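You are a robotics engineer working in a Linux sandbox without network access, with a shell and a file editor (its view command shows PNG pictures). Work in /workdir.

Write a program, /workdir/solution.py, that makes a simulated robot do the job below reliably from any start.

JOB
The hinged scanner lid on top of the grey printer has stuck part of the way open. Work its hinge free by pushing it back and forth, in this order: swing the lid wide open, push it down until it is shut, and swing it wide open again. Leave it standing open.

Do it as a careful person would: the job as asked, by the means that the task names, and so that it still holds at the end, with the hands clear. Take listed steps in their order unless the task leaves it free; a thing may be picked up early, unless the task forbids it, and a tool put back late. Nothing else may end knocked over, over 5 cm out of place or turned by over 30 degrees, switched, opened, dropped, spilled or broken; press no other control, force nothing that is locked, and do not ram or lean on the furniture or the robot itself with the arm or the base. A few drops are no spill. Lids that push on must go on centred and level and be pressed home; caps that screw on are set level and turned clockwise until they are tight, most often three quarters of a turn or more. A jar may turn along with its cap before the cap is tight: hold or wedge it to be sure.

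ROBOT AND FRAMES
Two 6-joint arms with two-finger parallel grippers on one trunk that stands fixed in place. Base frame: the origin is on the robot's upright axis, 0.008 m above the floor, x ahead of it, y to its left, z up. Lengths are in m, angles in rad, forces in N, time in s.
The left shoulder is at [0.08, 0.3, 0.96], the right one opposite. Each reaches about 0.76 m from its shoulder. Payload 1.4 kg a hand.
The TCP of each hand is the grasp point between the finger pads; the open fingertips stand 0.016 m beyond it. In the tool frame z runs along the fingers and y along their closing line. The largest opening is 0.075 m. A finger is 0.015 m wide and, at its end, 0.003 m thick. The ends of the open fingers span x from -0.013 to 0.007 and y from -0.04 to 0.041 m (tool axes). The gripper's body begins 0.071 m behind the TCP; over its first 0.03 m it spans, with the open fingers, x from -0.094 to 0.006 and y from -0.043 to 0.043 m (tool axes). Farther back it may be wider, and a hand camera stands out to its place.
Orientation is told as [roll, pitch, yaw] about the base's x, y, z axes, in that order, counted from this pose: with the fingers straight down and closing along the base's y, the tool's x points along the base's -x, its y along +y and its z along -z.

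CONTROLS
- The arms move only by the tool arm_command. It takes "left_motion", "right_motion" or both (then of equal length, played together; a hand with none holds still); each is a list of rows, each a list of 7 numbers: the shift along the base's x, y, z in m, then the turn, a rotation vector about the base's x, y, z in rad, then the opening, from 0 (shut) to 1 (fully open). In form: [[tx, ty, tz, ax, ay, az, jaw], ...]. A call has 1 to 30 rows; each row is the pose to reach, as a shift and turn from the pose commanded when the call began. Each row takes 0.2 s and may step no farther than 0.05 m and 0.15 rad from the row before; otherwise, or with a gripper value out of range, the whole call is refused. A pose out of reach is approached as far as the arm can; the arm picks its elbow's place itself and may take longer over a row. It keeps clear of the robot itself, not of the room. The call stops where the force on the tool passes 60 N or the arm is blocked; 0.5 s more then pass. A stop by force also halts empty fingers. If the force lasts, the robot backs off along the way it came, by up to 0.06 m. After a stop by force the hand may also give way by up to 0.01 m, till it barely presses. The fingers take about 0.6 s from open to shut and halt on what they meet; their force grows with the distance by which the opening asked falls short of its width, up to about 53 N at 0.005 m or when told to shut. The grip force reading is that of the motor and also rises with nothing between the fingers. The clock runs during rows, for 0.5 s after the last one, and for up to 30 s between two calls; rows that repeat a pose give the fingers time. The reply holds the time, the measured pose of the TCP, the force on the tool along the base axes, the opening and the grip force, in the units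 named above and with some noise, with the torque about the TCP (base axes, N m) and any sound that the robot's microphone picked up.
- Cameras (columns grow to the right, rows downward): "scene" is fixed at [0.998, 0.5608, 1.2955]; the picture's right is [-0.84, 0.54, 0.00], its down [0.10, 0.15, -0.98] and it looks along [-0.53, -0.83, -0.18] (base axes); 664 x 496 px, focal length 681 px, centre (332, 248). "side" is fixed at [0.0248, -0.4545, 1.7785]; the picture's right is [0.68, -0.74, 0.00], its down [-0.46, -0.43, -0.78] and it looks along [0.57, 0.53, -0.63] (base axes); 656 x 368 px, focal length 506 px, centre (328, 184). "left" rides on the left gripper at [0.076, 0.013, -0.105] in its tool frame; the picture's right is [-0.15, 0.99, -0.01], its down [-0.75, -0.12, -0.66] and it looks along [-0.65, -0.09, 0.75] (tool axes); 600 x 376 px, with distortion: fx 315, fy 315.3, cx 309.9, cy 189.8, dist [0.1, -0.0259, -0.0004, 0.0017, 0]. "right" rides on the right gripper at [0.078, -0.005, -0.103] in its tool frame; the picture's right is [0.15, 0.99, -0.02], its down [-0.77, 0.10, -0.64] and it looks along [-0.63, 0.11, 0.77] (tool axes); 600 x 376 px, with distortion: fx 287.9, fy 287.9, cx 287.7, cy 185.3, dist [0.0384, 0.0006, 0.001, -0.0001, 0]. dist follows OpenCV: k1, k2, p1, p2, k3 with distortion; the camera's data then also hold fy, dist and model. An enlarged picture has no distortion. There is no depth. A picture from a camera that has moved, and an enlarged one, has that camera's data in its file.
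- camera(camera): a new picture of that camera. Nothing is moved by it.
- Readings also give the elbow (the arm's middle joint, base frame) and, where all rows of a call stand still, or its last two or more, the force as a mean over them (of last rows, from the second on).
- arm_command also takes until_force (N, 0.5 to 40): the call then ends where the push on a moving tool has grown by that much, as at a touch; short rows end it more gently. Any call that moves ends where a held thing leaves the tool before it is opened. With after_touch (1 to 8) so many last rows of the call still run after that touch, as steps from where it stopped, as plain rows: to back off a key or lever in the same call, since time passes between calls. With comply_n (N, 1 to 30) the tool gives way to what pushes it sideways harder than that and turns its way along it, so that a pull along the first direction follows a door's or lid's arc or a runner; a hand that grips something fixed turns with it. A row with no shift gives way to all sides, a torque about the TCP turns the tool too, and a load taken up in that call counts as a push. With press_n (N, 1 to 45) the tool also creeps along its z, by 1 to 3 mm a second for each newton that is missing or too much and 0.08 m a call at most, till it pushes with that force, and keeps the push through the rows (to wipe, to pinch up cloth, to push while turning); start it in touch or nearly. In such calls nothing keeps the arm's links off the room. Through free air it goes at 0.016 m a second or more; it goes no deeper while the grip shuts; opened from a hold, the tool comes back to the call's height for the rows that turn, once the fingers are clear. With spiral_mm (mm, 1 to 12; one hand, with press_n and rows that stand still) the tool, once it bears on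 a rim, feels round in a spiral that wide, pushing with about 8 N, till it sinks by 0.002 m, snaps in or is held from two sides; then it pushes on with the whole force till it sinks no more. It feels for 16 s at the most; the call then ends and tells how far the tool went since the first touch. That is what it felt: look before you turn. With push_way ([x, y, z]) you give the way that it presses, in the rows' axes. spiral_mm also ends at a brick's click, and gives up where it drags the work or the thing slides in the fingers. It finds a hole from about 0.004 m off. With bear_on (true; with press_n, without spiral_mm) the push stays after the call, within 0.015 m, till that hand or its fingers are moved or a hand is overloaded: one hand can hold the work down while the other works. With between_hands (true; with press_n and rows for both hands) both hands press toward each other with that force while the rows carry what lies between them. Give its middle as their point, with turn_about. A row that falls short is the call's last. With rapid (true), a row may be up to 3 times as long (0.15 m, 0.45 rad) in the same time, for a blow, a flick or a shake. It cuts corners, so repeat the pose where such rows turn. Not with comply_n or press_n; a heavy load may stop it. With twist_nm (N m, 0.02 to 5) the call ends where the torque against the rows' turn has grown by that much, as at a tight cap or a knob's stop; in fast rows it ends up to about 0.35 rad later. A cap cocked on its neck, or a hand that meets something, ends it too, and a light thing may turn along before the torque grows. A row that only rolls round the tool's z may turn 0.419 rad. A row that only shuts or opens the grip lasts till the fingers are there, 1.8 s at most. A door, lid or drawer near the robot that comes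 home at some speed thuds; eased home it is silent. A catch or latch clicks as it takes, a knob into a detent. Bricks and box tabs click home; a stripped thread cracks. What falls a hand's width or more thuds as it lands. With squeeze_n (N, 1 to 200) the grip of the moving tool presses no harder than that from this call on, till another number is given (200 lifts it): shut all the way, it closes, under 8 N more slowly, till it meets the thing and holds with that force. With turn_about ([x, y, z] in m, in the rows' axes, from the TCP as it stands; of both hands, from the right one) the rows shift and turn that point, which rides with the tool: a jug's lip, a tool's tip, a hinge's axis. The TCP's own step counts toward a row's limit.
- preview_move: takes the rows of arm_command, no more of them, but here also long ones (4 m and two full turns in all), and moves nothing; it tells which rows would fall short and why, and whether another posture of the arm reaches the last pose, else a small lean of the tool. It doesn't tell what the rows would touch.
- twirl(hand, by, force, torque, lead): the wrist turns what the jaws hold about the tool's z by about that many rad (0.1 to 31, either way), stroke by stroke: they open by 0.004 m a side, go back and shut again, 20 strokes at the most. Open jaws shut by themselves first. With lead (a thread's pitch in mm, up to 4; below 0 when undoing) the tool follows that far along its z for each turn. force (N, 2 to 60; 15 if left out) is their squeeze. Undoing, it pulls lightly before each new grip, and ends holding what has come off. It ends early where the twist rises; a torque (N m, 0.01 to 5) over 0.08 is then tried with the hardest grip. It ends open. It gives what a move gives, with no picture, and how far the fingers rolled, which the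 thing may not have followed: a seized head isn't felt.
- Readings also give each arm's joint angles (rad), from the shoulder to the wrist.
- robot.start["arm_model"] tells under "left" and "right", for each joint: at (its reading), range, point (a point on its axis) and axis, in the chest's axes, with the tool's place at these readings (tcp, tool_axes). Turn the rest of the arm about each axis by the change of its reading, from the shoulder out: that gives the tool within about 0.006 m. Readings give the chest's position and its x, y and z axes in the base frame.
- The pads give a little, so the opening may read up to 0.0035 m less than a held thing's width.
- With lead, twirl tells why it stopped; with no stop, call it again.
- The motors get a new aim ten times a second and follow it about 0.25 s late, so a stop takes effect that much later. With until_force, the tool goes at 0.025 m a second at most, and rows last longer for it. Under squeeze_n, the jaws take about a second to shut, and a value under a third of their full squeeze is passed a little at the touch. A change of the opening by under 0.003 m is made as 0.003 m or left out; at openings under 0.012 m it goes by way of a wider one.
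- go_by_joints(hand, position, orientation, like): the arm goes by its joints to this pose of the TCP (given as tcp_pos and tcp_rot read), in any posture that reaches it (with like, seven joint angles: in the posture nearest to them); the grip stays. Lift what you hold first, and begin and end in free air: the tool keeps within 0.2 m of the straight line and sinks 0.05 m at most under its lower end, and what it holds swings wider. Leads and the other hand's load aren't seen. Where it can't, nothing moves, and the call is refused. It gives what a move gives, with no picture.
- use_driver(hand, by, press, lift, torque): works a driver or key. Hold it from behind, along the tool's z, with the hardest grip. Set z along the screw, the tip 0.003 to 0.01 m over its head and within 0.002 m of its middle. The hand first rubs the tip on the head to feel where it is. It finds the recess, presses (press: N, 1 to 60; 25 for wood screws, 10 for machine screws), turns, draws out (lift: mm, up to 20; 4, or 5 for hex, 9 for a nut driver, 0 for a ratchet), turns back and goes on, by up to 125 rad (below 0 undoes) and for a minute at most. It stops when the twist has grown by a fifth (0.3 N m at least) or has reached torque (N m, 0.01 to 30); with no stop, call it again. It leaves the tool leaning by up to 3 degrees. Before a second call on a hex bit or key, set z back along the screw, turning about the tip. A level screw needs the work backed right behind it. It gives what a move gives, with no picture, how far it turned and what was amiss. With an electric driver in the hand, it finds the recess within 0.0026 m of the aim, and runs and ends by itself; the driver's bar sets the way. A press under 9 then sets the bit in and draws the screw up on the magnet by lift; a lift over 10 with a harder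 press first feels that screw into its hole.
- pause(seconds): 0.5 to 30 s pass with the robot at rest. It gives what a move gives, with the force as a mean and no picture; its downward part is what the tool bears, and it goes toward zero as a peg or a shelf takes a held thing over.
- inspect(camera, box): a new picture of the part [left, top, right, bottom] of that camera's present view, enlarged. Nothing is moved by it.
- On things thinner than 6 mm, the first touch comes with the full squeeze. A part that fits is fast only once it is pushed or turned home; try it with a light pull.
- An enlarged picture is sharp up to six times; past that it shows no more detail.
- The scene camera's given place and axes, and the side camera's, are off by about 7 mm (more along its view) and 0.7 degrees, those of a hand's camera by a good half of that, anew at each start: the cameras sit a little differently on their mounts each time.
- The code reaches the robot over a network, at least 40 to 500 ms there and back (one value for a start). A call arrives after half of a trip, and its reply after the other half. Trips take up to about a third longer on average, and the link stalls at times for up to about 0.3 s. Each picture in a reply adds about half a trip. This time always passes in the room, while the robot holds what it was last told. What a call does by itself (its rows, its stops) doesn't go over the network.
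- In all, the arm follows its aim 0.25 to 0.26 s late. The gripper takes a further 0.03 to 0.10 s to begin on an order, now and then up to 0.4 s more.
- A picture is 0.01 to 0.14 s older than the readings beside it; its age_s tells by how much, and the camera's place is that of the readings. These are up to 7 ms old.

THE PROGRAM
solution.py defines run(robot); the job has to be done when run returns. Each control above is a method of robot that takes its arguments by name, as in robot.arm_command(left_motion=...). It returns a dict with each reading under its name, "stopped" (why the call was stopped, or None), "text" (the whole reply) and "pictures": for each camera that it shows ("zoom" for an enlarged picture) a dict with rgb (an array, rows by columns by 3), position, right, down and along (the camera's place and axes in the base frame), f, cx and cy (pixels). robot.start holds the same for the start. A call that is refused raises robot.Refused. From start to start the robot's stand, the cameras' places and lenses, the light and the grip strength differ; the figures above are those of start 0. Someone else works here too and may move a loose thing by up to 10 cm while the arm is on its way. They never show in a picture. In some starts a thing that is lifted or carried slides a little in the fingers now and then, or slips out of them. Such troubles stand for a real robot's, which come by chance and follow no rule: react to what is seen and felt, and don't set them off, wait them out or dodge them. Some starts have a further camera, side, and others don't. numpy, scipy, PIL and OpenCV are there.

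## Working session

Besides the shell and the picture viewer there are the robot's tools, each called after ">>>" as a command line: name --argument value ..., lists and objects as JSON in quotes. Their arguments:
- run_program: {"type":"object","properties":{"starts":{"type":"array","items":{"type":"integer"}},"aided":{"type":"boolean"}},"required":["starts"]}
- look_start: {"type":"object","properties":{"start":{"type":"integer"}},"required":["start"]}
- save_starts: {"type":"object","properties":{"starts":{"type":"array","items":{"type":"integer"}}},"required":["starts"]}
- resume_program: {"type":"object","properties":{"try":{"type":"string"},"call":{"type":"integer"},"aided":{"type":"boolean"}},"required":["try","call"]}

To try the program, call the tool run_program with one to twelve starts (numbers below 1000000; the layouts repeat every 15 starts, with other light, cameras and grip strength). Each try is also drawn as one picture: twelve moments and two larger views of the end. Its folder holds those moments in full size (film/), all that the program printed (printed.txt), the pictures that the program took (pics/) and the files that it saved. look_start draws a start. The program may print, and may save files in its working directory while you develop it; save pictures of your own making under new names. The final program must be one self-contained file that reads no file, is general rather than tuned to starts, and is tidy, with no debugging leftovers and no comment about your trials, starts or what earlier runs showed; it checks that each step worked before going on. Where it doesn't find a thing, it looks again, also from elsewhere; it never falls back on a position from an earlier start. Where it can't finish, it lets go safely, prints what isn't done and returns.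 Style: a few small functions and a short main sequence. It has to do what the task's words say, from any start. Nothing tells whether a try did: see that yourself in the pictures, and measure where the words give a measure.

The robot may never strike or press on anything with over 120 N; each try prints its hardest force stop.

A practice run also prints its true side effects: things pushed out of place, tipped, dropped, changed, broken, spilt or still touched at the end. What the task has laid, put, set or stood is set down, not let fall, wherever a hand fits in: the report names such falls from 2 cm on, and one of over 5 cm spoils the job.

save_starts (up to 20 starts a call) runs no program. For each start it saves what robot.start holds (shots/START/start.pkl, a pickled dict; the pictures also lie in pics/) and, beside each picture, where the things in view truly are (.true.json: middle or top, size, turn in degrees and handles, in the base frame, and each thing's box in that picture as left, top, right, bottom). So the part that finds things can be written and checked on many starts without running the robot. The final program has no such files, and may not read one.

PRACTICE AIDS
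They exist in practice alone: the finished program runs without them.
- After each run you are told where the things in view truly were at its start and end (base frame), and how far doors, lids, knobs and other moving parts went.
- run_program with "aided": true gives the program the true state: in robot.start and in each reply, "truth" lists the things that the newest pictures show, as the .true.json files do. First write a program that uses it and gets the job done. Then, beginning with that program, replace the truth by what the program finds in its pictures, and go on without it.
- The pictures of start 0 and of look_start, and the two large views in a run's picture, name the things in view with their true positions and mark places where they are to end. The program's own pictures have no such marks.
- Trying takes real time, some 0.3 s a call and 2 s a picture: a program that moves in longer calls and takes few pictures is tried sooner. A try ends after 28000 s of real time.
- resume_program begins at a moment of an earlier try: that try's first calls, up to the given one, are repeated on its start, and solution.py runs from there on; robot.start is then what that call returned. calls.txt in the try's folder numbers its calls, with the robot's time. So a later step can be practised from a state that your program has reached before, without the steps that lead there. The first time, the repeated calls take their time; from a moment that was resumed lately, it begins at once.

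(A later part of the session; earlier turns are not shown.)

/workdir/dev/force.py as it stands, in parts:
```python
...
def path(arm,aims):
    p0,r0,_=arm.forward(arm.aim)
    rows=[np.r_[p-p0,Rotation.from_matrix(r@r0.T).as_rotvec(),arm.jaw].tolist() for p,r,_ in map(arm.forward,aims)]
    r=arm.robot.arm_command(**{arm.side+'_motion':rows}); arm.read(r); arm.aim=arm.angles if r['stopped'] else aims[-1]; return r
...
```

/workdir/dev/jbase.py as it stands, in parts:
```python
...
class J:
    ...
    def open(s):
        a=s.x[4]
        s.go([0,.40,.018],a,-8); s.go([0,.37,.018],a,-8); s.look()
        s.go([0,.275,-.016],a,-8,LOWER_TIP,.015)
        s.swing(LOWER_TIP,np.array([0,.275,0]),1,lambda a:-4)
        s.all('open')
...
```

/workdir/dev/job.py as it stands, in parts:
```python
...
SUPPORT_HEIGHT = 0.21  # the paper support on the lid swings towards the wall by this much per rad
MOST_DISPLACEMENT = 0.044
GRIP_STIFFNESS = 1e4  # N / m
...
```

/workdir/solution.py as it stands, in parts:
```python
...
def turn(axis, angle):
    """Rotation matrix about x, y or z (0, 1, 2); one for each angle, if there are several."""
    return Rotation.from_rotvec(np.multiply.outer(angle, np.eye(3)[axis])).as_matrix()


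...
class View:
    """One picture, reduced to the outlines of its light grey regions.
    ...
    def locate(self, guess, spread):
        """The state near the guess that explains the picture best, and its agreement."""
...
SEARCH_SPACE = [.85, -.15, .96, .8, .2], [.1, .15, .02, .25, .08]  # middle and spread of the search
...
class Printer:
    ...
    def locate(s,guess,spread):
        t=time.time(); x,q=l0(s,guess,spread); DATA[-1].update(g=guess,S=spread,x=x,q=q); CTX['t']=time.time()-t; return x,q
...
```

```bash
cd /workdir && ls runs | tail -20; ls runs/035_start13018; cat runs/035_start13018/printed.txt | tail -5; cat dev/ls3.py; for f in runs/035_start13018/*.txt runs/035_start13018/*.json; do echo $f; head -c 600 $f; echo; done
```

```text
031_start9
032_start112
032_start115
032_start119
033_start10013
033_start11019
033_start12012
033_start13018
033_start2010
033_start3011
033_start4017
033_start5013
033_start6019
033_start7025
033_start8016
033_start9007
034_start2010
035_start13018
035_start2010
035_start7025
calls.txt
data.pkl
film
film.png
log.txt
pics
printed.txt
solution.py
import sys,re,glob
for d in sorted(glob.glob('/workdir/runs/%s*'%sys.argv[1])):
    L=open(d+'/log.txt').read().splitlines(); out=[]; q=[]; blk=[]
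    nums=lambda l:[float(x) for x in re.findall(r'-?\d+\.?\d*',l[l.index('['):])]
    for l in L:
        if l.startswith('== fit'):
            q.append(float(l.split(' q ')[1].split()[0]))
            if 'REJ' in l: out.append('REJ(%s %s %.2f)'%(l.split()[2],l.split()[3],q.pop()))
            elif 'survey' in l: out.append('[%s|%s]'%(re.search(r'lid (\S+)',l)[1],(re.search(r'disp (\d+)',l) or [0,''])[1]))
        elif l.startswith('!!'): out.append('FORCESTOP' if 'limit' in l else 'BLK')
        elif l.startswith('=='):
            n=l.split()[1]; sw=[x for x in blk if 'swing' in x and 'relax' not in x]; cr=[nums(x) for x in blk if 'creep' in x]
            if n=='lift_lid':
                N=[nums(x) for x in sw]; F=[float(re.search(r'swing:([\d.]+)',x)[1]) for x in sw]
                out.append('lift(%g r%.0f%s)'%(max([f for f,a,b in zip(F[1:],N,N[1:]) if b[4]-a[4]>1]+[0]),N[-1][3]*1000,'' if 'True' in l else ' SLID') if N else 'lift(MET)')
            elif n=='slide_printer': out.append('draw(%.0f)'%-min(nums(x)[6] for x in blk))
            elif n=='release_catch': out.append('rel(%.0f)'%(cr[-1][1]*1000))
            else:
                p=[x for x in blk if 'press:' in x]; out.append('press(%s r%.0f%s)'%(re.search(r'press:(\d+)',p[-1])[1],nums(p[-1])[3]*1000,'' if any('CLICK' in x for x in blk) else ' NOCLICK') if p else 'down')
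            blk=[]
        else: blk.append(l)
    print(d.split('start')[-1],'q%.2f'%min(q[1:] or [0]),' '.join(out),open(d+'/printed.txt').read().strip()[:200] if glob.glob(d+'/printed.txt') else '')
runs/035_start13018/calls.txt
1 0.1 s camera
2 17.8 s arm_command
3 24.4 s arm_command
4 28.1 s arm_command
5 28.2 s camera
6 33.4 s arm_command
7 33.5 s camera
8 46.3 s arm_command
9 47.3 s arm_command
10 48.4 s arm_command
11 49.4 s arm_command
12 50.5 s arm_command
13 51.5 s arm_command
14 52.6 s arm_command
15 53.7 s arm_command
16 54.7 s arm_command
17 55.8 s arm_command
18 56.8 s arm_command
19 57.9 s arm_command
20 59.0 s arm_command
21 60.0 s arm_command
22 61.1 s arm_command
23 62.1 s arm_command
24 63.2 s arm_command
25 65.0 s arm_command
26 66.1 s arm_command
27 67.4 s arm_command
28 68.6 s arm_command
29 70.1 s
runs/035_start13018/log.txt
== fit 0 scene find q 0.69 lid 10.8 (11.5) chg [-11. 10. -5.] yaw 52.5 err [-0.2 0.6 -0. ] t 16
. run/find/shift [ 0.057 0.627 -0.023] r 0.627 a -2.1 [-1. 0. -3.] lag 0.007 gap 0.000
. survey/look [ 0.222 0.517 -0.031] r 0.518 a -3.4 [ 3. -5. -1.] lag 0.004 gap 0.000
. survey/look [0.216 0.544 0.064] r 0.547 a 6.7 [ 3. -3. -2.] lag 0.006 gap 0.000
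== fit 1 left survey q 0.83 lid 10.6 (10.8) chg [ 7. 6. -7.] yaw 52.2 err [ 0.6 -5.8 -0.8] t 2
. lift_lid/look [-0.001 0.384 0.053] r 0.388 a 7.9 [ 0. 1. -3.] lag 0.008 gap 0.075
== fit 2 left lift_lid q 0.71 lid 10.7 (10.6) chg [ 2. 7. -3.] yaw 52.2
runs/035_start13018/printed.txt

runs/035_start13018/*.json
head: cannot open 'runs/035_start13018/*.json' for reading: No such file or directory
```

```bash
cd /workdir && sed -i 's/^MOST_DISPLACEMENT = 0.044/MOST_DISPLACEMENT = 0.043/' dev/job.py && cat dev/head.py dev/vision.py dev/arm.py dev/job.py > solution.py && python3 -c "import solution; print('ok')" && grep -n "open(\|pickle\|truth\|print(\|MOST_DISP\|import " solution.py; sed -n 1,22p solution.py; python3 -m pyflakes solution.py 2>&1 | head; wc -l solution.py; rm -rf __pycache__
```

```text
ok
7:from collections import namedtuple
8:from contextlib import suppress
9:from itertools import cycle, product
11:import cv2
12:import numpy as np
13:from scipy.ndimage import map_coordinates
14:from scipy.optimize import least_squares
15:from scipy.spatial import cKDTree
16:from scipy.spatial.transform import Rotation
451:MOST_DISPLACEMENT = 0.043
566:        room = min((FULLY_OPEN - printer.lid) * SUPPORT_HEIGHT, MOST_DISPLACEMENT - printer.displacement())
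614:        print(f"Not done: {', '.join(to_do)} ({reason})")
"""Work the hinge of the printer's scanner lid free: wide open, shut, and wide open again.

The printer is found by fitting a model of its shape to the outlines in a picture, and is looked at
again after every step. The left hand lifts the lid, the right one pushes it shut. The paper support
on the lid swings towards the wall, so the printer is drawn forward, by less than 5 cm, to make room.
"""
from collections import namedtuple
from contextlib import suppress
from itertools import cycle, product

import cv2
import numpy as np
from scipy.ndimage import map_coordinates
from scipy.optimize import least_squares
from scipy.spatial import cKDTree
from scipy.spatial.transform import Rotation

DEG = np.pi / 180

# ---------------------------------------------------------------- the printer's shape
# Printer frame: origin in the middle of the hinge, x along the hinge (to the left as
# seen from the front), y towards the front, z up. The lid's frame turns about x.
python3.13: No module named pyflakes
617 solution.py
```

>>> run_program --starts '[30000,31501,33002,34503,36004,37505,39006,40507,42008,43509,45010,46511]'

```text
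start 30000: the program ran to its end; ended at 380 s after 253 calls; force stops 0; side effects: none; picture: runs/036_start30000/film.png
truly, at the start (base frame, m): printer scanner lid middle [0.783, -0.135, 1.017], turned to 12.0 degrees (shut 0.0, open 36.0); printer clean button middle [0.441, -0.116, 0.856], slid to -0.0 (shut 0.0, open 0.003); printer copy button middle [0.471, -0.089, 0.856], slid to -0.0 (shut 0.0, open 0.003); printer scan button middle [0.504, -0.059, 0.856], slid to -0.0 (shut 0.0, open 0.003); printer power button middle [0.538, -0.029, 0.856], slid to -0.0 (shut 0.0, open 0.003); dresser top right drawer middle [0.539, -0.124, 0.582], slid to 0.0 (shut 0.0, open 0.304); paper stack middle [0.627, -0.054, 0.737], turned -138.0 degrees; printer paper tray middle [0.634, -0.062, 0.725], slid to 0.0 (shut 0.0, open 0.17)
truly, at the end (base frame, m): printer scanner lid middle [0.775, -0.134, 1.061], turned to 33.8 degrees (shut 0.0, open 36.0); printer clean button middle [0.409, -0.097, 0.856], slid to -0.0 (shut 0.0, open 0.003); printer copy button middle [0.439, -0.07, 0.856], slid to -0.0 (shut 0.0, open 0.003); printer scan button middle [0.471, -0.039, 0.856], slid to -0.0 (shut 0.0, open 0.003); printer power button middle [0.504, -0.009, 0.856], slid to -0.0 (shut 0.0, open 0.003); paper stack middle [0.595, -0.032, 0.737], turned -137.0 degrees; dresser top right drawer middle [0.539, -0.124, 0.582], slid to 0.0 (shut 0.0, open 0.304); printer paper tray middle [0.602, -0.04, 0.725], slid to 0.0 (shut 0.0, open 0.17)
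truly, parts that move: printer scanner lid turns from 0 (shut) to 36 (open) degrees: 12 at the start, -0 to 33.9 on the way, 33.8 at the end; printer clean button slides from 0 (shut) to 3 (open) mm: -0 at the start, -0 to -0 on the way, -0 at the end; printer copy button slides from 0 (shut) to 3 (open) mm: -0 at the start, -0 to -0 on the way, -0 at the end; printer scan button slides from 0 (shut) to 3 (open) mm: -0 at the start, -0 to -0 on the way, -0 at the end; printer power button slides from 0 (shut) to 3 (open) mm: -0 at the start, -0 to -0 on the way, -0 at the end; dresser top right drawer slides from 0 (shut) to 304 (open) mm: 0 at the start, 0 to 0 on the way, 0 at the end; printer paper tray slides from 0 (shut) to 170 (open) mm: 0 at the start, 0 to 0 on the way, 0 at the end; dresser top left drawer slides from 0 (shut) to 304 (open) mm: 0 at the start, 0 to 0 on the way, 0 at the end

start 31501: the program ran to its end; ended at 399 s after 260 calls; force stops 0; side effects: none; picture: runs/036_start31501/film.png
truly, at the start (base frame, m): printer scanner lid middle [0.796, -0.01, 1.023], turned to 12.0 degrees (shut 0.0, open 36.0); printer clean button middle [0.454, -0.037, 0.861], slid to -0.0 (shut 0.0, open 0.003); printer power button middle [0.539, 0.062, 0.861], slid to -0.0 (shut 0.0, open 0.003); printer scan button middle [0.509, 0.027, 0.861], slid to -0.0 (shut 0.0, open 0.003); printer copy button middle [0.48, -0.007, 0.861], slid to -0.0 (shut 0.0, open 0.003); paper stack middle [0.63, 0.049, 0.742], turned -130.0 degrees; printer paper tray middle [0.639, 0.042, 0.731], slid to 0.0 (shut 0.0, open 0.17); dresser top right drawer middle [0.552, -0.032, 0.587], slid to 0.0 (shut 0.0, open 0.304)
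truly, at the end (base frame, m): printer scanner lid middle [0.788, -0.009, 1.066], turned to 34.1 degrees (shut 0.0, open 36.0); printer clean button middle [0.421, -0.022, 0.861], slid to -0.0 (shut 0.0, open 0.003); printer copy button middle [0.446, 0.009, 0.861], slid to -0.0 (shut 0.0, open 0.003); printer scan button middle [0.474, 0.044, 0.861], slid to -0.0 (shut 0.0, open 0.003); printer power button middle [0.503, 0.079, 0.861], slid to -0.0 (shut 0.0, open 0.003); dresser top right drawer middle [0.552, -0.032, 0.587], slid to 0.0 (shut 0.0, open 0.304); paper stack middle [0.595, 0.068, 0.742], turned -129.0 degrees; printer paper tray middle [0.603, 0.062, 0.731], slid to 0.0005 (shut 0.0, open 0.17)
truly, parts that move: printer scanner lid turns from 0 (shut) to 36 (open) degrees: 12 at the start, -0 to 34.1 on the way, 34.1 at the end; printer clean button slides from 0 (shut) to 3 (open) mm: -0 at the start, -0 to -0 on the way, -0 at the end; printer power button slides from 0 (shut) to 3 (open) mm: -0 at the start, -0 to -0 on the way, -0 at the end; printer scan button slides from 0 (shut) to 3 (open) mm: -0 at the start, -0 to -0 on the way, -0 at the end; printer copy button slides from 0 (shut) to 3 (open) mm: -0 at the start, -0 to -0 on the way, -0 at the end; printer paper tray slides from 0 (shut) to 170 (open) mm: 0 at the start, 0 to 0.6 on the way, 0.5 at the end; dresser top right drawer slides from 0 (shut) to 304 (open) mm: 0 at the start, 0 to 0 on the way, 0 at the end; dresser top left drawer slides from 0 (shut) to 304 (open) mm: 0 at the start, 0 to 0 on the way, 0 at the end

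start 33002: the program ran to its end; ended at 583 s after 339 calls; force stops 0; side effects: none; picture: runs/036_start33002/film.png
truly, at the start (base frame, m): printer scanner lid middle [0.779, -0.061, 1.029], turned to 12.0 degrees (shut 0.0, open 36.0); printer clean button middle [0.438, -0.089, 0.867], slid to -0.0 (shut 0.0, open 0.003); printer copy button middle [0.463, -0.059, 0.867], slid to -0.0 (shut 0.0, open 0.003); printer scan button middle [0.493, -0.024, 0.867], slid to -0.0 (shut 0.0, open 0.003); dresser top right drawer middle [0.535, -0.084, 0.593], slid to 0.0 (shut 0.0, open 0.304); paper stack middle [0.614, -0.003, 0.749], turned -130.0 degrees; printer paper tray middle [0.622, -0.01, 0.737], slid to 0.0 (shut 0.0, open 0.17); shredder mode dial middle [0.48, 0.381, 0.464], turned to 0.0 degrees (shut 0.0, open 120.0)
truly, at the end (base frame, m): printer scanner lid middle [0.77, -0.058, 1.074], turned to 34.6 degrees (shut 0.0, open 36.0); printer clean button middle [0.402, -0.069, 0.867], slid to -0.0 (shut 0.0, open 0.003); printer copy button middle [0.427, -0.038, 0.867], slid to -0.0 (shut 0.0, open 0.003); printer scan button middle [0.456, -0.003, 0.867], slid to -0.0 (shut 0.0, open 0.003); dresser top right drawer middle [0.535, -0.084, 0.593], slid to 0.0 (shut 0.0, open 0.304); paper stack middle [0.577, 0.021, 0.749], turned -129.0 degrees; printer paper tray middle [0.585, 0.014, 0.737], slid to 0.0002 (shut 0.0, open 0.17); printer middle [0.691, -0.009, 0.841], turned -129.0 degrees
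truly, parts that move: printer scanner lid turns from 0 (shut) to 36 (open) degrees: 12 at the start, -0 to 34.6 on the way, 34.6 at the end; printer clean button slides from 0 (shut) to 3 (open) mm: -0 at the start, -0 to -0 on the way, -0 at the end; printer copy button slides from 0 (shut) to 3 (open) mm: -0 at the start, -0 to -0 on the way, -0 at the end; printer scan button slides from 0 (shut) to 3 (open) mm: -0 at the start, -0 to -0 on the way, -0 at the end; dresser top right drawer slides from 0 (shut) to 304 (open) mm: 0 at the start, 0 to 0 on the way, 0 at the end; printer paper tray slides from 0 (shut) to 170 (open) mm: 0 at the start, 0 to 0.3 on the way, 0.2 at the end; shredder mode dial turns from 0 (shut) to 120 (open) degrees: 0 at the start, 0 to 0 on the way, 0 at the end; printer power button slides from 0 (shut) to 3 (open) mm: -0 at the start, -0 to -0 on the way, -0 at the end

start 34503: the program ran to its end; ended at 411 s after 267 calls; force stops 0; side effects: none; picture: runs/036_start34503/film.png
truly, at the start (base frame, m): printer scanner lid middle [0.803, -0.052, 1.031], turned to 10.8 degrees (shut 0.0, open 36.0); printer scan button middle [0.516, -0.029, 0.872], slid to -0.0 (shut 0.0, open 0.003); printer power button middle [0.544, 0.007, 0.872], slid to -0.0 (shut 0.0, open 0.003); dresser top right drawer middle [0.561, -0.086, 0.598], slid to 0.0 (shut 0.0, open 0.304); paper stack middle [0.636, -0.001, 0.754], turned -128.0 degrees; printer paper tray middle [0.645, -0.008, 0.742], slid to 0.0 (shut 0.0, open 0.17); shredder mode dial middle [0.486, 0.376, 0.469], turned to 0.0 degrees (shut 0.0, open 120.0)
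truly, at the end (base frame, m): printer scanner lid middle [0.796, -0.051, 1.077], turned to 33.7 degrees (shut 0.0, open 36.0); printer clean button middle [0.43, -0.08, 0.872], slid to -0.0 (shut 0.0, open 0.003); printer copy button middle [0.454, -0.048, 0.872], slid to -0.0 (shut 0.0, open 0.003); printer scan button middle [0.481, -0.012, 0.872], slid to -0.0 (shut 0.0, open 0.003); printer power button middle [0.508, 0.024, 0.872], slid to -0.0 (shut 0.0, open 0.003); dresser top right drawer middle [0.561, -0.086, 0.598], slid to 0.0 (shut 0.0, open 0.304); paper stack middle [0.601, 0.017, 0.754], turned -127.0 degrees; printer paper tray middle [0.61, 0.011, 0.742], slid to 0.0 (shut 0.0, open 0.17)
truly, parts that move: printer scanner lid turns from 0 (shut) to 36 (open) degrees: 10.8 at the start, -0 to 34.3 on the way, 33.7 at the end; printer scan button slides from 0 (shut) to 3 (open) mm: -0 at the start, -0 to -0 on the way, -0 at the end; printer power button slides from 0 (shut) to 3 (open) mm: -0 at the start, -0 to -0 on the way, -0 at the end; dresser top right drawer slides from 0 (shut) to 304 (open) mm: 0 at the start, 0 to 0 on the way, 0 at the end; printer paper tray slides from 0 (shut) to 170 (open) mm: 0 at the start, 0 to 0 on the way, 0 at the end; shredder mode dial turns from 0 (shut) to 120 (open) degrees: 0 at the start, 0 to 0 on the way, 0 at the end; dresser top left drawer slides from 0 (shut) to 304 (open) mm: 0 at the start, 0 to 0 on the way, 0 at the end; dresser middle drawer slides from 0 (shut) to 304 (open) mm: 0 at the start, 0 to 0 on the way, 0 at the end

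start 36004: the program ran to its end; ended at 438 s after 256 calls; force stops 0; side effects: none; picture: runs/036_start36004/film.png
truly, at the start (base frame, m): printer scanner lid middle [0.79, -0.125, 1.02], turned to 12.0 degrees (shut 0.0, open 36.0); printer clean button middle [0.448, -0.122, 0.859], slid to -0.0 (shut 0.0, open 0.003); printer copy button middle [0.476, -0.094, 0.859], slid to -0.0 (shut 0.0, open 0.003); printer scan button middle [0.508, -0.062, 0.859], slid to -0.0 (shut 0.0, open 0.003); printer power button middle [0.54, -0.031, 0.859], slid to -0.0 (shut 0.0, open 0.003); dresser top right drawer middle [0.546, -0.126, 0.585], slid to 0.0 (shut 0.0, open 0.304); paper stack middle [0.631, -0.051, 0.74], turned -135.0 degrees; printer paper tray middle [0.639, -0.059, 0.728], slid to 0.0 (shut 0.0, open 0.17)
truly, at the end (base frame, m): printer scanner lid middle [0.781, -0.123, 1.064], turned to 34.2 degrees (shut 0.0, open 36.0); printer clean button middle [0.414, -0.103, 0.859], slid to -0.0 (shut 0.0, open 0.003); printer copy button middle [0.442, -0.075, 0.859], slid to -0.0 (shut 0.0, open 0.003); printer scan button middle [0.474, -0.042, 0.859], slid to -0.0 (shut 0.0, open 0.003); printer power button middle [0.505, -0.01, 0.859], slid to -0.0 (shut 0.0, open 0.003); paper stack middle [0.596, -0.029, 0.74], turned -134.0 degrees; dresser top right drawer middle [0.546, -0.126, 0.585], slid to 0.0 (shut 0.0, open 0.304); printer paper tray middle [0.604, -0.037, 0.728], slid to 0.0003 (shut 0.0, open 0.17)
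truly, parts that move: printer scanner lid turns from 0 (shut) to 36 (open) degrees: 12 at the start, -0 to 34.3 on the way, 34.2 at the end; printer clean button slides from 0 (shut) to 3 (open) mm: -0 at the start, -0 to -0 on the way, -0 at the end; printer copy button slides from 0 (shut) to 3 (open) mm: -0 at the start, -0 to -0 on the way, -0 at the end; printer scan button slides from 0 (shut) to 3 (open) mm: -0 at the start, -0 to -0 on the way, -0 at the end; printer power button slides from 0 (shut) to 3 (open) mm: -0 at the start, -0 to -0 on the way, -0 at the end; dresser top right drawer slides from 0 (shut) to 304 (open) mm: 0 at the start, 0 to 0 on the way, 0 at the end; printer paper tray slides from 0 (shut) to 170 (open) mm: 0 at the start, 0 to 0.5 on the way, 0.3 at the end; dresser top left drawer slides from 0 (shut) to 304 (open) mm: 0 at the start, 0 to 0 on the way, 0 at the end

start 37505: the program ran to its end; ended at 449 s after 256 calls; force stops 0; side effects: none; picture: runs/036_start37505/film.png
truly, at the start (base frame, m): printer scanner lid middle [0.792, -0.183, 1.032], turned to 13.3 degrees (shut 0.0, open 36.0); printer clean button middle [0.448, -0.177, 0.868], slid to -0.0 (shut 0.0, open 0.003); printer copy button middle [0.477, -0.149, 0.868], slid to -0.0 (shut 0.0, open 0.003); printer scan button middle [0.509, -0.118, 0.868], slid to -0.0 (shut 0.0, open 0.003); printer power button middle [0.542, -0.086, 0.868], slid to -0.0 (shut 0.0, open 0.003); dresser top right drawer middle [0.546, -0.181, 0.594], slid to 0.0 (shut 0.0, open 0.304); paper stack middle [0.632, -0.108, 0.749], turned -136.0 degrees; printer paper tray middle [0.64, -0.116, 0.737], slid to 0.0 (shut 0.0, open 0.17); shredder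 mode dial middle [0.536, 0.287, 0.465], turned to 0.0 degrees (shut 0.0, open 120.0)
truly, at the end (base frame, m): printer scanner lid middle [0.783, -0.181, 1.072], turned to 33.7 degrees (shut 0.0, open 36.0); printer clean button middle [0.417, -0.16, 0.868], slid to -0.0 (shut 0.0, open 0.003); printer copy button middle [0.445, -0.131, 0.868], slid to -0.0 (shut 0.0, open 0.003); printer scan button middle [0.477, -0.099, 0.868], slid to -0.0 (shut 0.0, open 0.003); printer power button middle [0.508, -0.067, 0.868], slid to -0.0 (shut 0.0, open 0.003); paper stack middle [0.597, -0.085, 0.749], turned -135.0 degrees; printer paper tray middle [0.605, -0.092, 0.737], slid to 0.0021 (shut 0.0, open 0.17); dresser top right drawer middle [0.546, -0.181, 0.594], slid to 0.0 (shut 0.0, open 0.304)
truly, parts that move: printer scanner lid turns from 0 (shut) to 36 (open) degrees: 13.3 at the start, 0 to 33.7 on the way, 33.7 at the end; printer clean button slides from 0 (shut) to 3 (open) mm: -0 at the start, -0 to -0 on the way, -0 at the end; printer copy button slides from 0 (shut) to 3 (open) mm: -0 at the start, -0 to -0 on the way, -0 at the end; printer scan button slides from 0 (shut) to 3 (open) mm: -0 at the start, -0 to -0 on the way, -0 at the end; printer power button slides from 0 (shut) to 3 (open) mm: -0 at the start, -0 to -0 on the way, -0 at the end; dresser top right drawer slides from 0 (shut) to 304 (open) mm: 0 at the start, 0 to 0 on the way, 0 at the end; printer paper tray slides from 0 (shut) to 170 (open) mm: 0 at the start, 0 to 2.1 on the way, 2.1 at the end; shredder mode dial turns from 0 (shut) to 120 (open) degrees: 0 at the start, 0 to 0 on the way, 0 at the end

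start 39006: the program ran to its end; ended at 393 s after 257 calls; force stops 0; side effects: none; picture: runs/036_start39006/film.png
truly, at the start (base frame, m): printer scanner lid middle [0.798, 0.036, 1.022], turned to 11.0 degrees (shut 0.0, open 36.0); printer power button middle [0.538, 0.09, 0.862], slid to -0.0 (shut 0.0, open 0.003); printer scan button middle [0.511, 0.054, 0.862], slid to -0.0 (shut 0.0, open 0.003); printer copy button middle [0.484, 0.018, 0.862], slid to -0.0 (shut 0.0, open 0.003); printer clean button middle [0.46, -0.014, 0.862], slid to -0.0 (shut 0.0, open 0.003); paper stack middle [0.63, 0.084, 0.744], turned -127.0 degrees; printer paper tray middle [0.639, 0.077, 0.732], slid to 0.0 (shut 0.0, open 0.17)
truly, at the end (base frame, m): printer scanner lid middle [0.789, 0.037, 1.066], turned to 33.2 degrees (shut 0.0, open 36.0); printer clean button middle [0.424, 0.005, 0.862], slid to -0.0 (shut 0.0, open 0.003); printer copy button middle [0.448, 0.037, 0.862], slid to -0.0 (shut 0.0, open 0.003); printer scan button middle [0.475, 0.074, 0.862], slid to -0.0 (shut 0.0, open 0.003); printer power button middle [0.501, 0.11, 0.862], slid to -0.0 (shut 0.0, open 0.003)
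truly, parts that move: printer scanner lid turns from 0 (shut) to 36 (open) degrees: 11 at the start, -0 to 33.7 on the way, 33.2 at the end; printer power button slides from 0 (shut) to 3 (open) mm: -0 at the start, -0 to -0 on the way, -0 at the end; printer scan button slides from 0 (shut) to 3 (open) mm: -0 at the start, -0 to -0 on the way, -0 at the end; printer copy button slides from 0 (shut) to 3 (open) mm: -0 at the start, -0 to -0 on the way, -0 at the end; printer clean button slides from 0 (shut) to 3 (open) mm: -0 at the start, -0 to -0 on the way, -0 at the end; printer paper tray slides from 0 (shut) to 170 (open) mm: 0 at the start, 0 to 0 on the way, 0 at the end; dresser top left drawer slides from 0 (shut) to 304 (open) mm: 0 at the start, 0 to 0 on the way, 0 at the end; dresser top right drawer slides from 0 (shut) to 304 (open) mm: 0 at the start, 0 to 0 on the way, 0 at the end

start 40507: the program ran to its end; ended at 469 s after 292 calls; force stops 0; side effects: none; picture: runs/036_start40507/film.png
truly, at the start (base frame, m): printer scanner lid middle [0.775, -0.164, 1.033], turned to 12.0 degrees (shut 0.0, open 36.0); printer clean button middle [0.432, -0.161, 0.872], slid to -0.0 (shut 0.0, open 0.003); printer copy button middle [0.46, -0.133, 0.872], slid to -0.0 (shut 0.0, open 0.003); printer scan button middle [0.492, -0.102, 0.872], slid to -0.0 (shut 0.0, open 0.003); printer power button middle [0.524, -0.07, 0.872], slid to -0.0 (shut 0.0, open 0.003); dresser top right drawer middle [0.53, -0.165, 0.598], slid to 0.0 (shut 0.0, open 0.304); paper stack middle [0.615, -0.09, 0.753], turned -135.0 degrees; printer paper tray middle [0.623, -0.098, 0.741], slid to 0.0 (shut 0.0, open 0.17); shredder mode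 dial middle [0.515, 0.303, 0.469], turned to 0.0 degrees (shut 0.0, open 120.0)
truly, at the end (base frame, m): printer scanner lid middle [0.765, -0.16, 1.077], turned to 34.3 degrees (shut 0.0, open 36.0); printer clean button middle [0.398, -0.148, 0.872], slid to -0.0 (shut 0.0, open 0.003); printer copy button middle [0.425, -0.119, 0.872], slid to -0.0 (shut 0.0, open 0.003); printer scan button middle [0.456, -0.086, 0.872], slid to -0.0 (shut 0.0, open 0.003); printer power button middle [0.486, -0.053, 0.872], slid to -0.0 (shut 0.0, open 0.003); paper stack middle [0.576, -0.068, 0.753], turned -133.0 degrees; printer paper tray middle [0.584, -0.076, 0.741], slid to 0.002 (shut 0.0, open 0.17); dresser top right drawer middle [0.53, -0.165, 0.598], slid to 0.0 (shut 0.0, open 0.304)
truly, parts that move: printer scanner lid turns from 0 (shut) to 36 (open) degrees: 12 at the start, -0 to 34.3 on the way, 34.3 at the end; printer clean button slides from 0 (shut) to 3 (open) mm: -0 at the start, -0 to -0 on the way, -0 at the end; printer copy button slides from 0 (shut) to 3 (open) mm: -0 at the start, -0 to -0 on the way, -0 at the end; printer scan button slides from 0 (shut) to 3 (open) mm: -0 at the start, -0 to -0 on the way, -0 at the end; printer power button slides from 0 (shut) to 3 (open) mm: -0 at the start, -0 to -0 on the way, -0 at the end; dresser top right drawer slides from 0 (shut) to 304 (open) mm: 0 at the start, 0 to 0 on the way, 0 at the end; printer paper tray slides from 0 (shut) to 170 (open) mm: 0 at the start, 0 to 2 on the way, 2 at the end; shredder mode dial turns from 0 (shut) to 120 (open) degrees: 0 at the start, 0 to 0 on the way, 0 at the end

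start 42008: the program ran to its end; ended at 422 s after 242 calls; force stops 0; side effects: none; picture: runs/036_start42008/film.png
truly, at the start (base frame, m): printer scanner lid middle [0.775, -0.102, 1.038], turned to 13.7 degrees (shut 0.0, open 36.0); printer clean button middle [0.432, -0.124, 0.872], slid to -0.0 (shut 0.0, open 0.003); printer copy button middle [0.458, -0.094, 0.872], slid to -0.0 (shut 0.0, open 0.003); printer scan button middle [0.488, -0.06, 0.872], slid to -0.0 (shut 0.0, open 0.003); printer power button middle [0.517, -0.026, 0.872], slid to -0.0 (shut 0.0, open 0.003); dresser top right drawer middle [0.53, -0.12, 0.598], slid to 0.0 (shut 0.0, open 0.304); paper stack middle [0.609, -0.04, 0.754], turned -131.0 degrees; printer paper tray middle [0.617, -0.047, 0.742], slid to 0.0 (shut 0.0, open 0.17); shredder mode dial middle [0.48, 0.346, 0.469], turned to 0.0 degrees (shut 0.0, open 120.0)
truly, at the end (base frame, m): printer scanner lid middle [0.763, -0.098, 1.076], turned to 33.4 degrees (shut 0.0, open 36.0); printer clean button middle [0.396, -0.1, 0.872], slid to -0.0 (shut 0.0, open 0.003); printer copy button middle [0.422, -0.07, 0.872], slid to -0.0 (shut 0.0, open 0.003); printer scan button middle [0.452, -0.036, 0.872], slid to -0.0 (shut 0.0, open 0.003); printer power button middle [0.481, -0.002, 0.872], slid to -0.0 (shut 0.0, open 0.003); dresser top right drawer middle [0.53, -0.12, 0.598], slid to 0.0 (shut 0.0, open 0.304); paper stack middle [0.573, -0.016, 0.754], turned -131.0 degrees; printer paper tray middle [0.581, -0.023, 0.742], slid to 0.0001 (shut 0.0, open 0.17)
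truly, parts that move: printer scanner lid turns from 0 (shut) to 36 (open) degrees: 13.7 at the start, -0 to 34.2 on the way, 33.4 at the end; printer clean button slides from 0 (shut) to 3 (open) mm: -0 at the start, -0 to -0 on the way, -0 at the end; printer copy button slides from 0 (shut) to 3 (open) mm: -0 at the start, -0 to -0 on the way, -0 at the end; printer scan button slides from 0 (shut) to 3 (open) mm: -0 at the start, -0 to -0 on the way, -0 at the end; printer power button slides from 0 (shut) to 3 (open) mm: -0 at the start, -0 to -0 on the way, -0 at the end; dresser top right drawer slides from 0 (shut) to 304 (open) mm: 0 at the start, 0 to 0 on the way, 0 at the end; printer paper tray slides from 0 (shut) to 170 (open) mm: 0 at the start, 0 to 0.1 on the way, 0.1 at the end; shredder mode dial turns from 0 (shut) to 120 (open) degrees: 0 at the start, 0 to 0 on the way, 0 at the end

start 43509: the program ran to its end; ended at 515 s after 261 calls; force stops 0; side effects: none; picture: runs/036_start43509/film.png
truly, at the start (base frame, m): printer scanner lid middle [0.784, -0.024, 1.023], turned to 14.0 degrees (shut 0.0, open 36.0); printer copy button middle [0.468, -0.042, 0.857], slid to -0.0 (shut 0.0, open 0.003); printer power button middle [0.521, 0.031, 0.857], slid to -0.0 (shut 0.0, open 0.003); printer scan button middle [0.494, -0.006, 0.857], slid to -0.0 (shut 0.0, open 0.003); paper stack middle [0.614, 0.025, 0.738], turned -126.0 degrees; printer paper tray middle [0.622, 0.018, 0.726], slid to 0.0 (shut 0.0, open 0.17); dresser top right drawer middle [0.541, -0.062, 0.583], slid to 0.0 (shut 0.0, open 0.304); shredder mode dial middle [0.454, 0.398, 0.454], turned to 0.0 degrees (shut 0.0, open 120.0)
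truly, at the end (base frame, m): printer scanner lid middle [0.772, -0.021, 1.061], turned to 33.8 degrees (shut 0.0, open 36.0); printer clean button middle [0.406, -0.054, 0.857], slid to -0.0 (shut 0.0, open 0.003); printer copy button middle [0.43, -0.022, 0.857], slid to -0.0 (shut 0.0, open 0.003); dresser top right drawer middle [0.541, -0.062, 0.583], slid to 0.0 (shut 0.0, open 0.304); paper stack middle [0.576, 0.045, 0.738], turned -126.0 degrees; printer paper tray middle [0.584, 0.039, 0.726], slid to 0.0 (shut 0.0, open 0.17)
truly, parts that move: printer scanner lid turns from 0 (shut) to 36 (open) degrees: 14 at the start, -0 to 34 on the way, 33.8 at the end; printer copy button slides from 0 (shut) to 3 (open) mm: -0 at the start, -0 to -0 on the way, -0 at the end; printer power button slides from 0 (shut) to 3 (open) mm: -0 at the start, -0 to -0 on the way, -0 at the end; printer scan button slides from 0 (shut) to 3 (open) mm: -0 at the start, -0 to -0 on the way, -0 at the end; printer paper tray slides from 0 (shut) to 170 (open) mm: 0 at the start, 0 to 0 on the way, 0 at the end; dresser top right drawer slides from 0 (shut) to 304 (open) mm: 0 at the start, 0 to 0 on the way, 0 at the end; shredder mode dial turns from 0 (shut) to 120 (open) degrees: 0 at the start, 0 to 0 on the way, 0 at the end; dresser top left drawer slides from 0 (shut) to 304 (open) mm: 0 at the start, 0 to 0 on the way, 0 at the end

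start 45010: the program ran to its end; ended at 492 s after 281 calls; force stops 0; side effects: none; picture: runs/036_start45010/film.png
truly, at the start (base frame, m): printer scanner lid middle [0.797, -0.041, 1.032], turned to 10.8 degrees (shut 0.0, open 36.0); paper stack middle [0.63, 0.011, 0.754], turned -128.0 degrees; dresser top right drawer middle [0.555, -0.073, 0.599], slid to 0.0 (shut 0.0, open 0.304); printer paper tray middle [0.639, 0.004, 0.742], slid to 0.0 (shut 0.0, open 0.17); shredder mode dial middle [0.483, 0.389, 0.47], turned to 0.0 degrees (shut 0.0, open 120.0)
truly, at the end (base frame, m): printer scanner lid middle [0.789, -0.041, 1.077], turned to 33.3 degrees (shut 0.0, open 36.0); printer clean button middle [0.424, -0.065, 0.873], slid to -0.0 (shut 0.0, open 0.003); printer copy button middle [0.448, -0.034, 0.873], slid to -0.0 (shut 0.0, open 0.003); printer scan button middle [0.475, 0.002, 0.873], slid to -0.0 (shut 0.0, open 0.003); dresser top right drawer middle [0.555, -0.073, 0.599], slid to 0.0 (shut 0.0, open 0.304); paper stack middle [0.596, 0.03, 0.754], turned -128.0 degrees; printer paper tray middle [0.604, 0.023, 0.742], slid to 0.0 (shut 0.0, open 0.17)
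truly, parts that move: printer scanner lid turns from 0 (shut) to 36 (open) degrees: 10.8 at the start, -0 to 33.5 on the way, 33.3 at the end; dresser top right drawer slides from 0 (shut) to 304 (open) mm: 0 at the start, 0 to 0 on the way, 0 at the end; printer paper tray slides from 0 (shut) to 170 (open) mm: 0 at the start, 0 to 0 on the way, 0 at the end; shredder mode dial turns from 0 (shut) to 120 (open) degrees: 0 at the start, 0 to 0 on the way, 0 at the end; dresser top left drawer slides from 0 (shut) to 304 (open) mm: 0 at the start, 0 to 0 on the way, 0 at the end; printer power button slides from 0 (shut) to 3 (open) mm: -0 at the start, -0 to -0 on the way, -0 at the end; printer scan button slides from 0 (shut) to 3 (open) mm: -0 at the start, -0 to -0 on the way, -0 at the end; printer copy button slides from 0 (shut) to 3 (open) mm: -0 at the start, -0 to -0 on the way, -0 at the end

start 46511: the program ran to its end; ended at 523 s after 267 calls; force stops 0; side effects: none; picture: runs/036_start46511/film.png
truly, at the start (base frame, m): printer scanner lid middle [0.775, -0.149, 1.017], turned to 12.0 degrees (shut 0.0, open 36.0); printer scan button middle [0.492, -0.091, 0.856], slid to -0.0 (shut 0.0, open 0.003); printer power button middle [0.524, -0.059, 0.856], slid to -0.0 (shut 0.0, open 0.003); dresser top right drawer middle [0.531, -0.153, 0.582], slid to 0.0 (shut 0.0, open 0.304); paper stack middle [0.615, -0.078, 0.737], turned -134.0 degrees; printer paper tray middle [0.622, -0.086, 0.725], slid to 0.0 (shut 0.0, open 0.17); shredder mode dial middle [0.509, 0.314, 0.453], turned to 0.0 degrees (shut 0.0, open 120.0)
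truly, at the end (base frame, m): printer scanner lid middle [0.767, -0.147, 1.061], turned to 34.2 degrees (shut 0.0, open 36.0); printer clean button middle [0.399, -0.135, 0.856], slid to -0.0 (shut 0.0, open 0.003); printer copy button middle [0.427, -0.105, 0.856], slid to -0.0 (shut 0.0, open 0.003); printer scan button middle [0.458, -0.072, 0.856], slid to -0.0 (shut 0.0, open 0.003); printer power button middle [0.488, -0.04, 0.856], slid to -0.0 (shut 0.0, open 0.003); paper stack middle [0.578, -0.055, 0.737], turned -133.0 degrees; printer paper tray middle [0.586, -0.062, 0.725], slid to 0.0023 (shut 0.0, open 0.17); dresser top right drawer middle [0.531, -0.153, 0.582], slid to 0.0 (shut 0.0, open 0.304)
truly, parts that move: printer scanner lid turns from 0 (shut) to 36 (open) degrees: 12 at the start, -0 to 34.2 on the way, 34.2 at the end; printer scan button slides from 0 (shut) to 3 (open) mm: -0 at the start, -0 to -0 on the way, -0 at the end; printer power button slides from 0 (shut) to 3 (open) mm: -0 at the start, -0 to -0 on the way, -0 at the end; dresser top right drawer slides from 0 (shut) to 304 (open) mm: 0 at the start, 0 to 0 on the way, 0 at the end; printer paper tray slides from 0 (shut) to 170 (open) mm: 0 at the start, 0 to 2.3 on the way, 2.3 at the end; shredder mode dial turns from 0 (shut) to 120 (open) degrees: 0 at the start, 0 to 0 on the way, 0 at the end; dresser top left drawer slides from 0 (shut) to 304 (open) mm: 0 at the start, 0 to 0 on the way, 0 at the end; dresser middle drawer slides from 0 (shut) to 304 (open) mm: 0 at the start, 0 to 0 on the way, 0 at the end
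```

```bash
cd /workdir && for d in runs/036_*; do echo "$d printed:[$(cat $d/printed.txt 2>/dev/null | tr '\n' ' ')] go_by_joints:$(grep -c go_by_joints $d/calls.txt) at $(grep go_by_joints $d/calls.txt | awk '{print $1"("$2"s)"}' | tr '\n' ' ') cameras:$(grep -c camera $d/calls.txt) files: $(ls $d | tr '\n' ' ')"; cmp $d/solution.py solution.py; done; ls runs/036_start33002/pics; grep camera runs/036_start33002/calls.txt | tr '\n' ';'
```

```text
runs/036_start30000 printed:[] go_by_joints:0 at  cameras:14 files: calls.txt film film.png pics printed.txt solution.py 
runs/036_start31501 printed:[] go_by_joints:0 at  cameras:14 files: calls.txt film film.png pics printed.txt solution.py 
runs/036_start33002 printed:[] go_by_joints:0 at  cameras:17 files: calls.txt film film.png pics printed.txt solution.py 
runs/036_start34503 printed:[] go_by_joints:0 at  cameras:14 files: calls.txt film film.png pics printed.txt solution.py 
runs/036_start36004 printed:[] go_by_joints:0 at  cameras:14 files: calls.txt film film.png pics printed.txt solution.py 
runs/036_start37505 printed:[] go_by_joints:0 at  cameras:14 files: calls.txt film film.png pics printed.txt solution.py 
runs/036_start39006 printed:[] go_by_joints:0 at  cameras:14 files: calls.txt film film.png pics printed.txt solution.py 
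runs/036_start40507 printed:[] go_by_joints:0 at  cameras:16 files: calls.txt film film.png pics printed.txt solution.py 
runs/036_start42008 printed:[] go_by_joints:0 at  cameras:14 files: calls.txt film film.png pics printed.txt solution.py 
runs/036_start43509 printed:[] go_by_joints:0 at  cameras:14 files: calls.txt film film.png pics printed.txt solution.py 
runs/036_start45010 printed:[] go_by_joints:0 at  cameras:16 files: calls.txt film film.png pics printed.txt solution.py 
runs/036_start46511 printed:[] go_by_joints:0 at  cameras:15 files: calls.txt film film.png pics printed.txt solution.py 
000_left.json
000_left.png
000_right.json
000_right.png
000_scene.json
000_scene.png
000_side.json
000_side.png
001_scene.json
001_scene.png
006_left.json
006_left.png
009_left.json
009_left.png
058_left.json
058_left.png
104_left.json
104_left.png
107_left.json
107_left.png
156_left.json
156_left.png
160_right.json
160_right.png
197_right.json
197_right.png
225_left.json
225_left.png
228_left.json
228_left.png
257_left.json
257_left.png
259_left.json
259_left.png
310_left.json
310_left.png
343_left.json
343_left.png
345_left.json
345_left.png
384_left.json
384_left.png
1 0.2 s camera;5 15.4 s camera;7 21.1 s camera;46 81.8 s camera;84 136.7 s camera;86 143.2 s camera;129 208.4 s camera;132 220.0 s camera;165 271.5 s camera;190 331.9 s camera;192 338.3 s camera;219 382.2 s camera;221 387.9 s camera;269 459.2 s camera;300 505.4 s camera;302 512.8 s camera;339 582.5 s camera;
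```

View /workdir/runs/036_start33002/film.png

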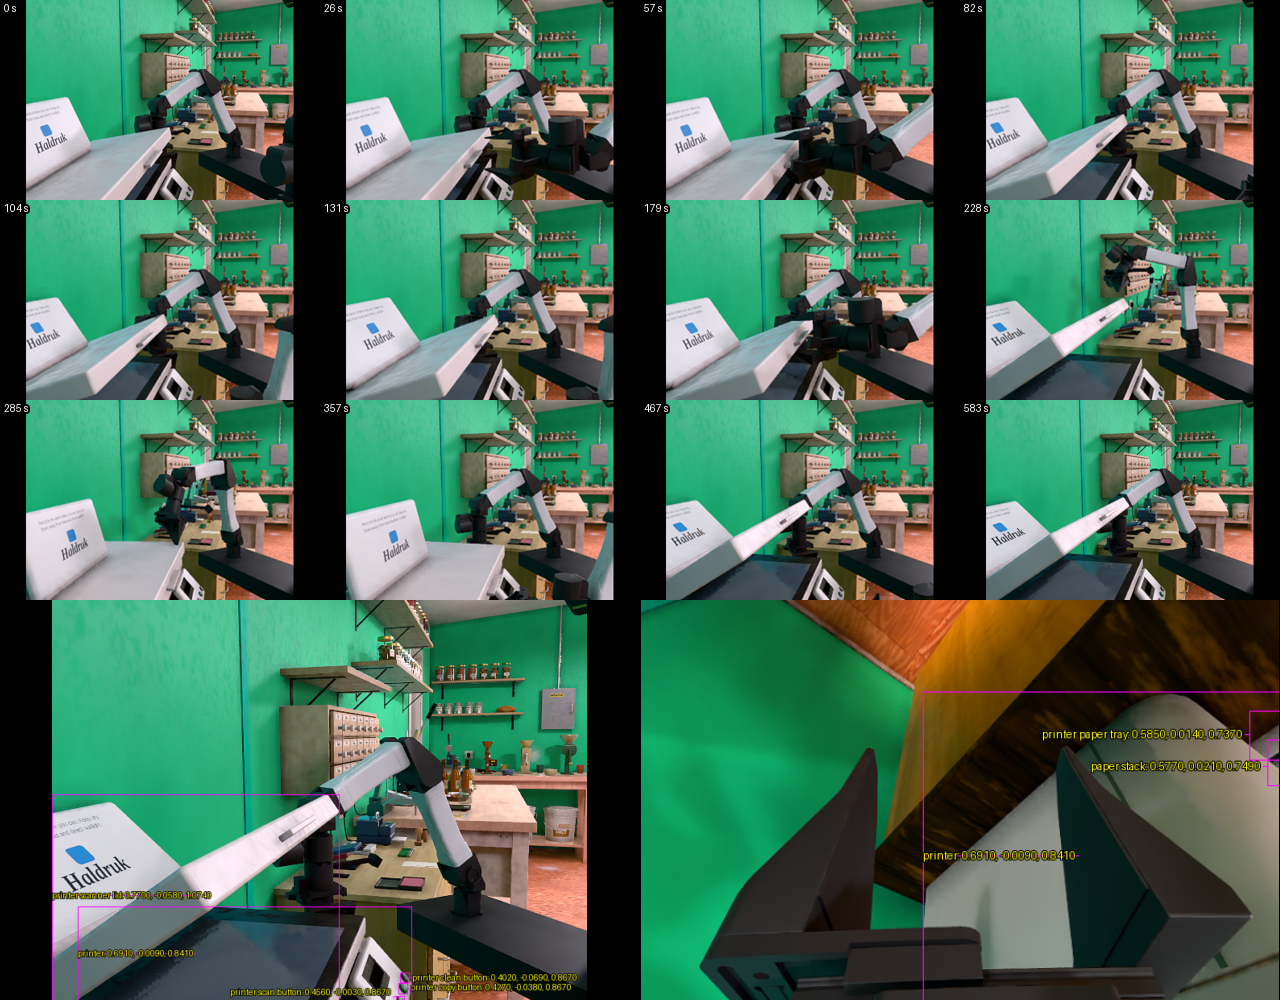

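```bash
cd /workdir && cat runs/036_start33002/pics/006_left.json | head -c 700; echo; cat > dev/chk.py <<'E'
import sys,glob,json,os
sys.dont_write_bytecode=True
sys.path.insert(0,'/workdir')
os.environ['OMP_NUM_THREADS']=os.environ['OPENBLAS_NUM_THREADS']='1'
import numpy as np
from PIL import Image
from multiprocessing import Pool
import solution as S
def load(f):
    p=json.load(open(f)); p['rgb']=np.array(Image.open(f[:-5]+'.png').convert('RGB')); return p
def one(d):
    fs=sorted(f for f in glob.glob(d+'/pics/*.json') if not os.path.basename(f).startswith('000') and 'true' not in f)
    out=[]; st=None; ref=None; err=np.zeros(3); first=None
    for f in fs:
        p=load(f); n=os.path.basename(f)[:-5]
        if 'scene' in n or 'side' in n:
            v=S.View(p,[],p['position']); s,q=v.locate(np.r_[S.SEARCH_SPACE[0],0,0,0],np.r_[S.SEARCH_SPACE[1],[.015]*3])
            out.append('%s(q%.2f)'%(n,q)); st=s; continue
        if 'right' in n: out.append('R'); continue
        a=np.array(p['along']); pos=np.array(p['position'])
        if ref is None: ref=a,pos
        if a@ref[0]<np.cos(.1) or np.linalg.norm(pos-ref[1])>.09:
            loc=(pos-st[:3])@S.turn(2,st[3]); out.append('catch' if loc[0]>.12 else 'lift'); continue
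        v=S.View(p,[],pos+.13*a)
        s,q=v.locate(np.r_[st[:4],.3,err],np.r_[.025,.025,.012,.03,.2,[.05 if first is None else .002]*3])
        m=s[:3]+S.turn(2,s[3])@S.MIDDLE
        if first is None: first=m; err=s[5:]
        st=s; out.append('[%.1f|%.0f q%.2f]'%(s[4]/S.DEG,1000*np.linalg.norm((m-first)[:2]),q))
    return d.split('start')[-1]+' '+' '.join(out)
with Pool(4) as P:
    for l in P.imap(one,sorted(glob.glob('/workdir/runs/%s*'%sys.argv[1]))): print(l,flush=True)
E
nproc; timeout 560 python3 dev/chk.py 036
```

```text
{"position": [0.507, 0.4797, 1.0303], "right": [-0.0368, -0.014, 0.9992], "down": [-0.8484, -0.5278, -0.0386], "along": [0.528, -0.8492, 0.0076], "f": 322.2, "cx": 318.0, "cy": 188.3, "fy": 322.3, "dist": [0.085, -0.0333, 0.0007, 0.0025, 0], "model": "radial", "age_s": 0.035}
2
30000 001_scene(q0.79) [10.1|0 q0.49] lift [21.3|2 q0.50] [21.1|41 q0.50] lift [33.7|41 q0.55] R R [0.0|40 q0.46] catch [8.1|41 q0.47] lift [33.7|41 q0.55]
31501 001_scene(q0.88) [11.9|0 q0.49] lift [21.2|1 q0.46] [20.4|40 q0.48] lift [33.7|41 q0.48] R R [0.0|40 q0.54] catch [8.0|42 q0.46] lift [33.7|43 q0.50]
33002 001_scene(q0.82) [11.9|0 q0.54] lift [21.0|2 q0.52] [20.7|42 q0.53] lift [33.9|40 q0.57] R R [0.0|42 q0.49] catch [8.4|39 q0.52] lift [32.6|38 q0.59] [32.5|44 q0.61] lift [34.5|43 q0.54]
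34503 001_scene(q0.71) [10.7|0 q0.55] lift [21.2|1 q0.54] [20.9|43 q0.57] lift [34.2|42 q0.65] R R [0.0|40 q0.52] catch [7.3|40 q0.55] lift [33.6|41 q0.66]
36004 001_scene(q0.68) [0.0|0 q0.55] catch [21.3|1 q0.58] [20.9|45 q0.60] catch [34.3|43 q0.58] R R [0.0|44 q0.60] catch [12.2|44 q0.60] lift [34.1|43 q0.59]
37505 001_scene(q0.80) [13.3|0 q0.50] lift [21.3|4 q0.47] [21.0|42 q0.48] lift [33.1|43 q0.54] R R [0.0|41 q0.51] catch [8.1|40 q0.49] lift [33.1|43 q0.53]
39006 001_scene(q0.72) [8.7|0 q0.44] lift [21.0|1 q0.47] [20.8|45 q0.50] lift [33.3|45 q0.54] R R [0.0|43 q0.43] catch [7.8|43 q0.46] lift [32.8|44 q0.55]
40507 001_scene(q0.75) [9.1|0 q0.57] lift [21.1|4 q0.56] [20.9|47 q0.63] lift [34.0|48 q0.62] lift [34.0|48 q0.63] R R [0.0|45 q0.53] catch [11.1|46 q0.58] lift [33.9|49 q0.63]
```

```bash
cd /workdir && sed -i 's/Pool(4)/Pool(2)/' dev/chk.py && timeout 570 python3 dev/chk.py '036_start4[2-6]'
```

```text
42008 001_scene(q0.77) [13.7|0 q0.62] lift [21.7|1 q0.58] [21.6|44 q0.56] lift [33.7|46 q0.62] R R [0.0|44 q0.56] catch [12.6|43 q0.61] lift [32.9|45 q0.63]
43509 001_scene(q0.65) [14.0|0 q0.54] catch [21.3|1 q0.51] [21.1|44 q0.51] catch [33.6|44 q0.57] R R [0.1|43 q0.49] catch [8.1|43 q0.54] lift [33.3|45 q0.59]
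45010 001_scene(q0.73) [10.8|0 q0.53] catch [21.4|1 q0.50] [21.0|43 q0.48] catch [32.8|44 q0.55] catch [32.9|44 q0.53] R R [0.0|42 q0.48] catch [8.1|42 q0.49] catch [32.7|43 q0.54]
46511 001_scene(q0.56) 002_side(q0.65) [11.9|0 q0.59] lift [21.2|1 q0.64] [21.1|41 q0.62] lift [33.4|44 q0.69] R R [0.0|41 q0.58] catch [8.2|41 q0.61] lift [33.4|43 q0.69]
```

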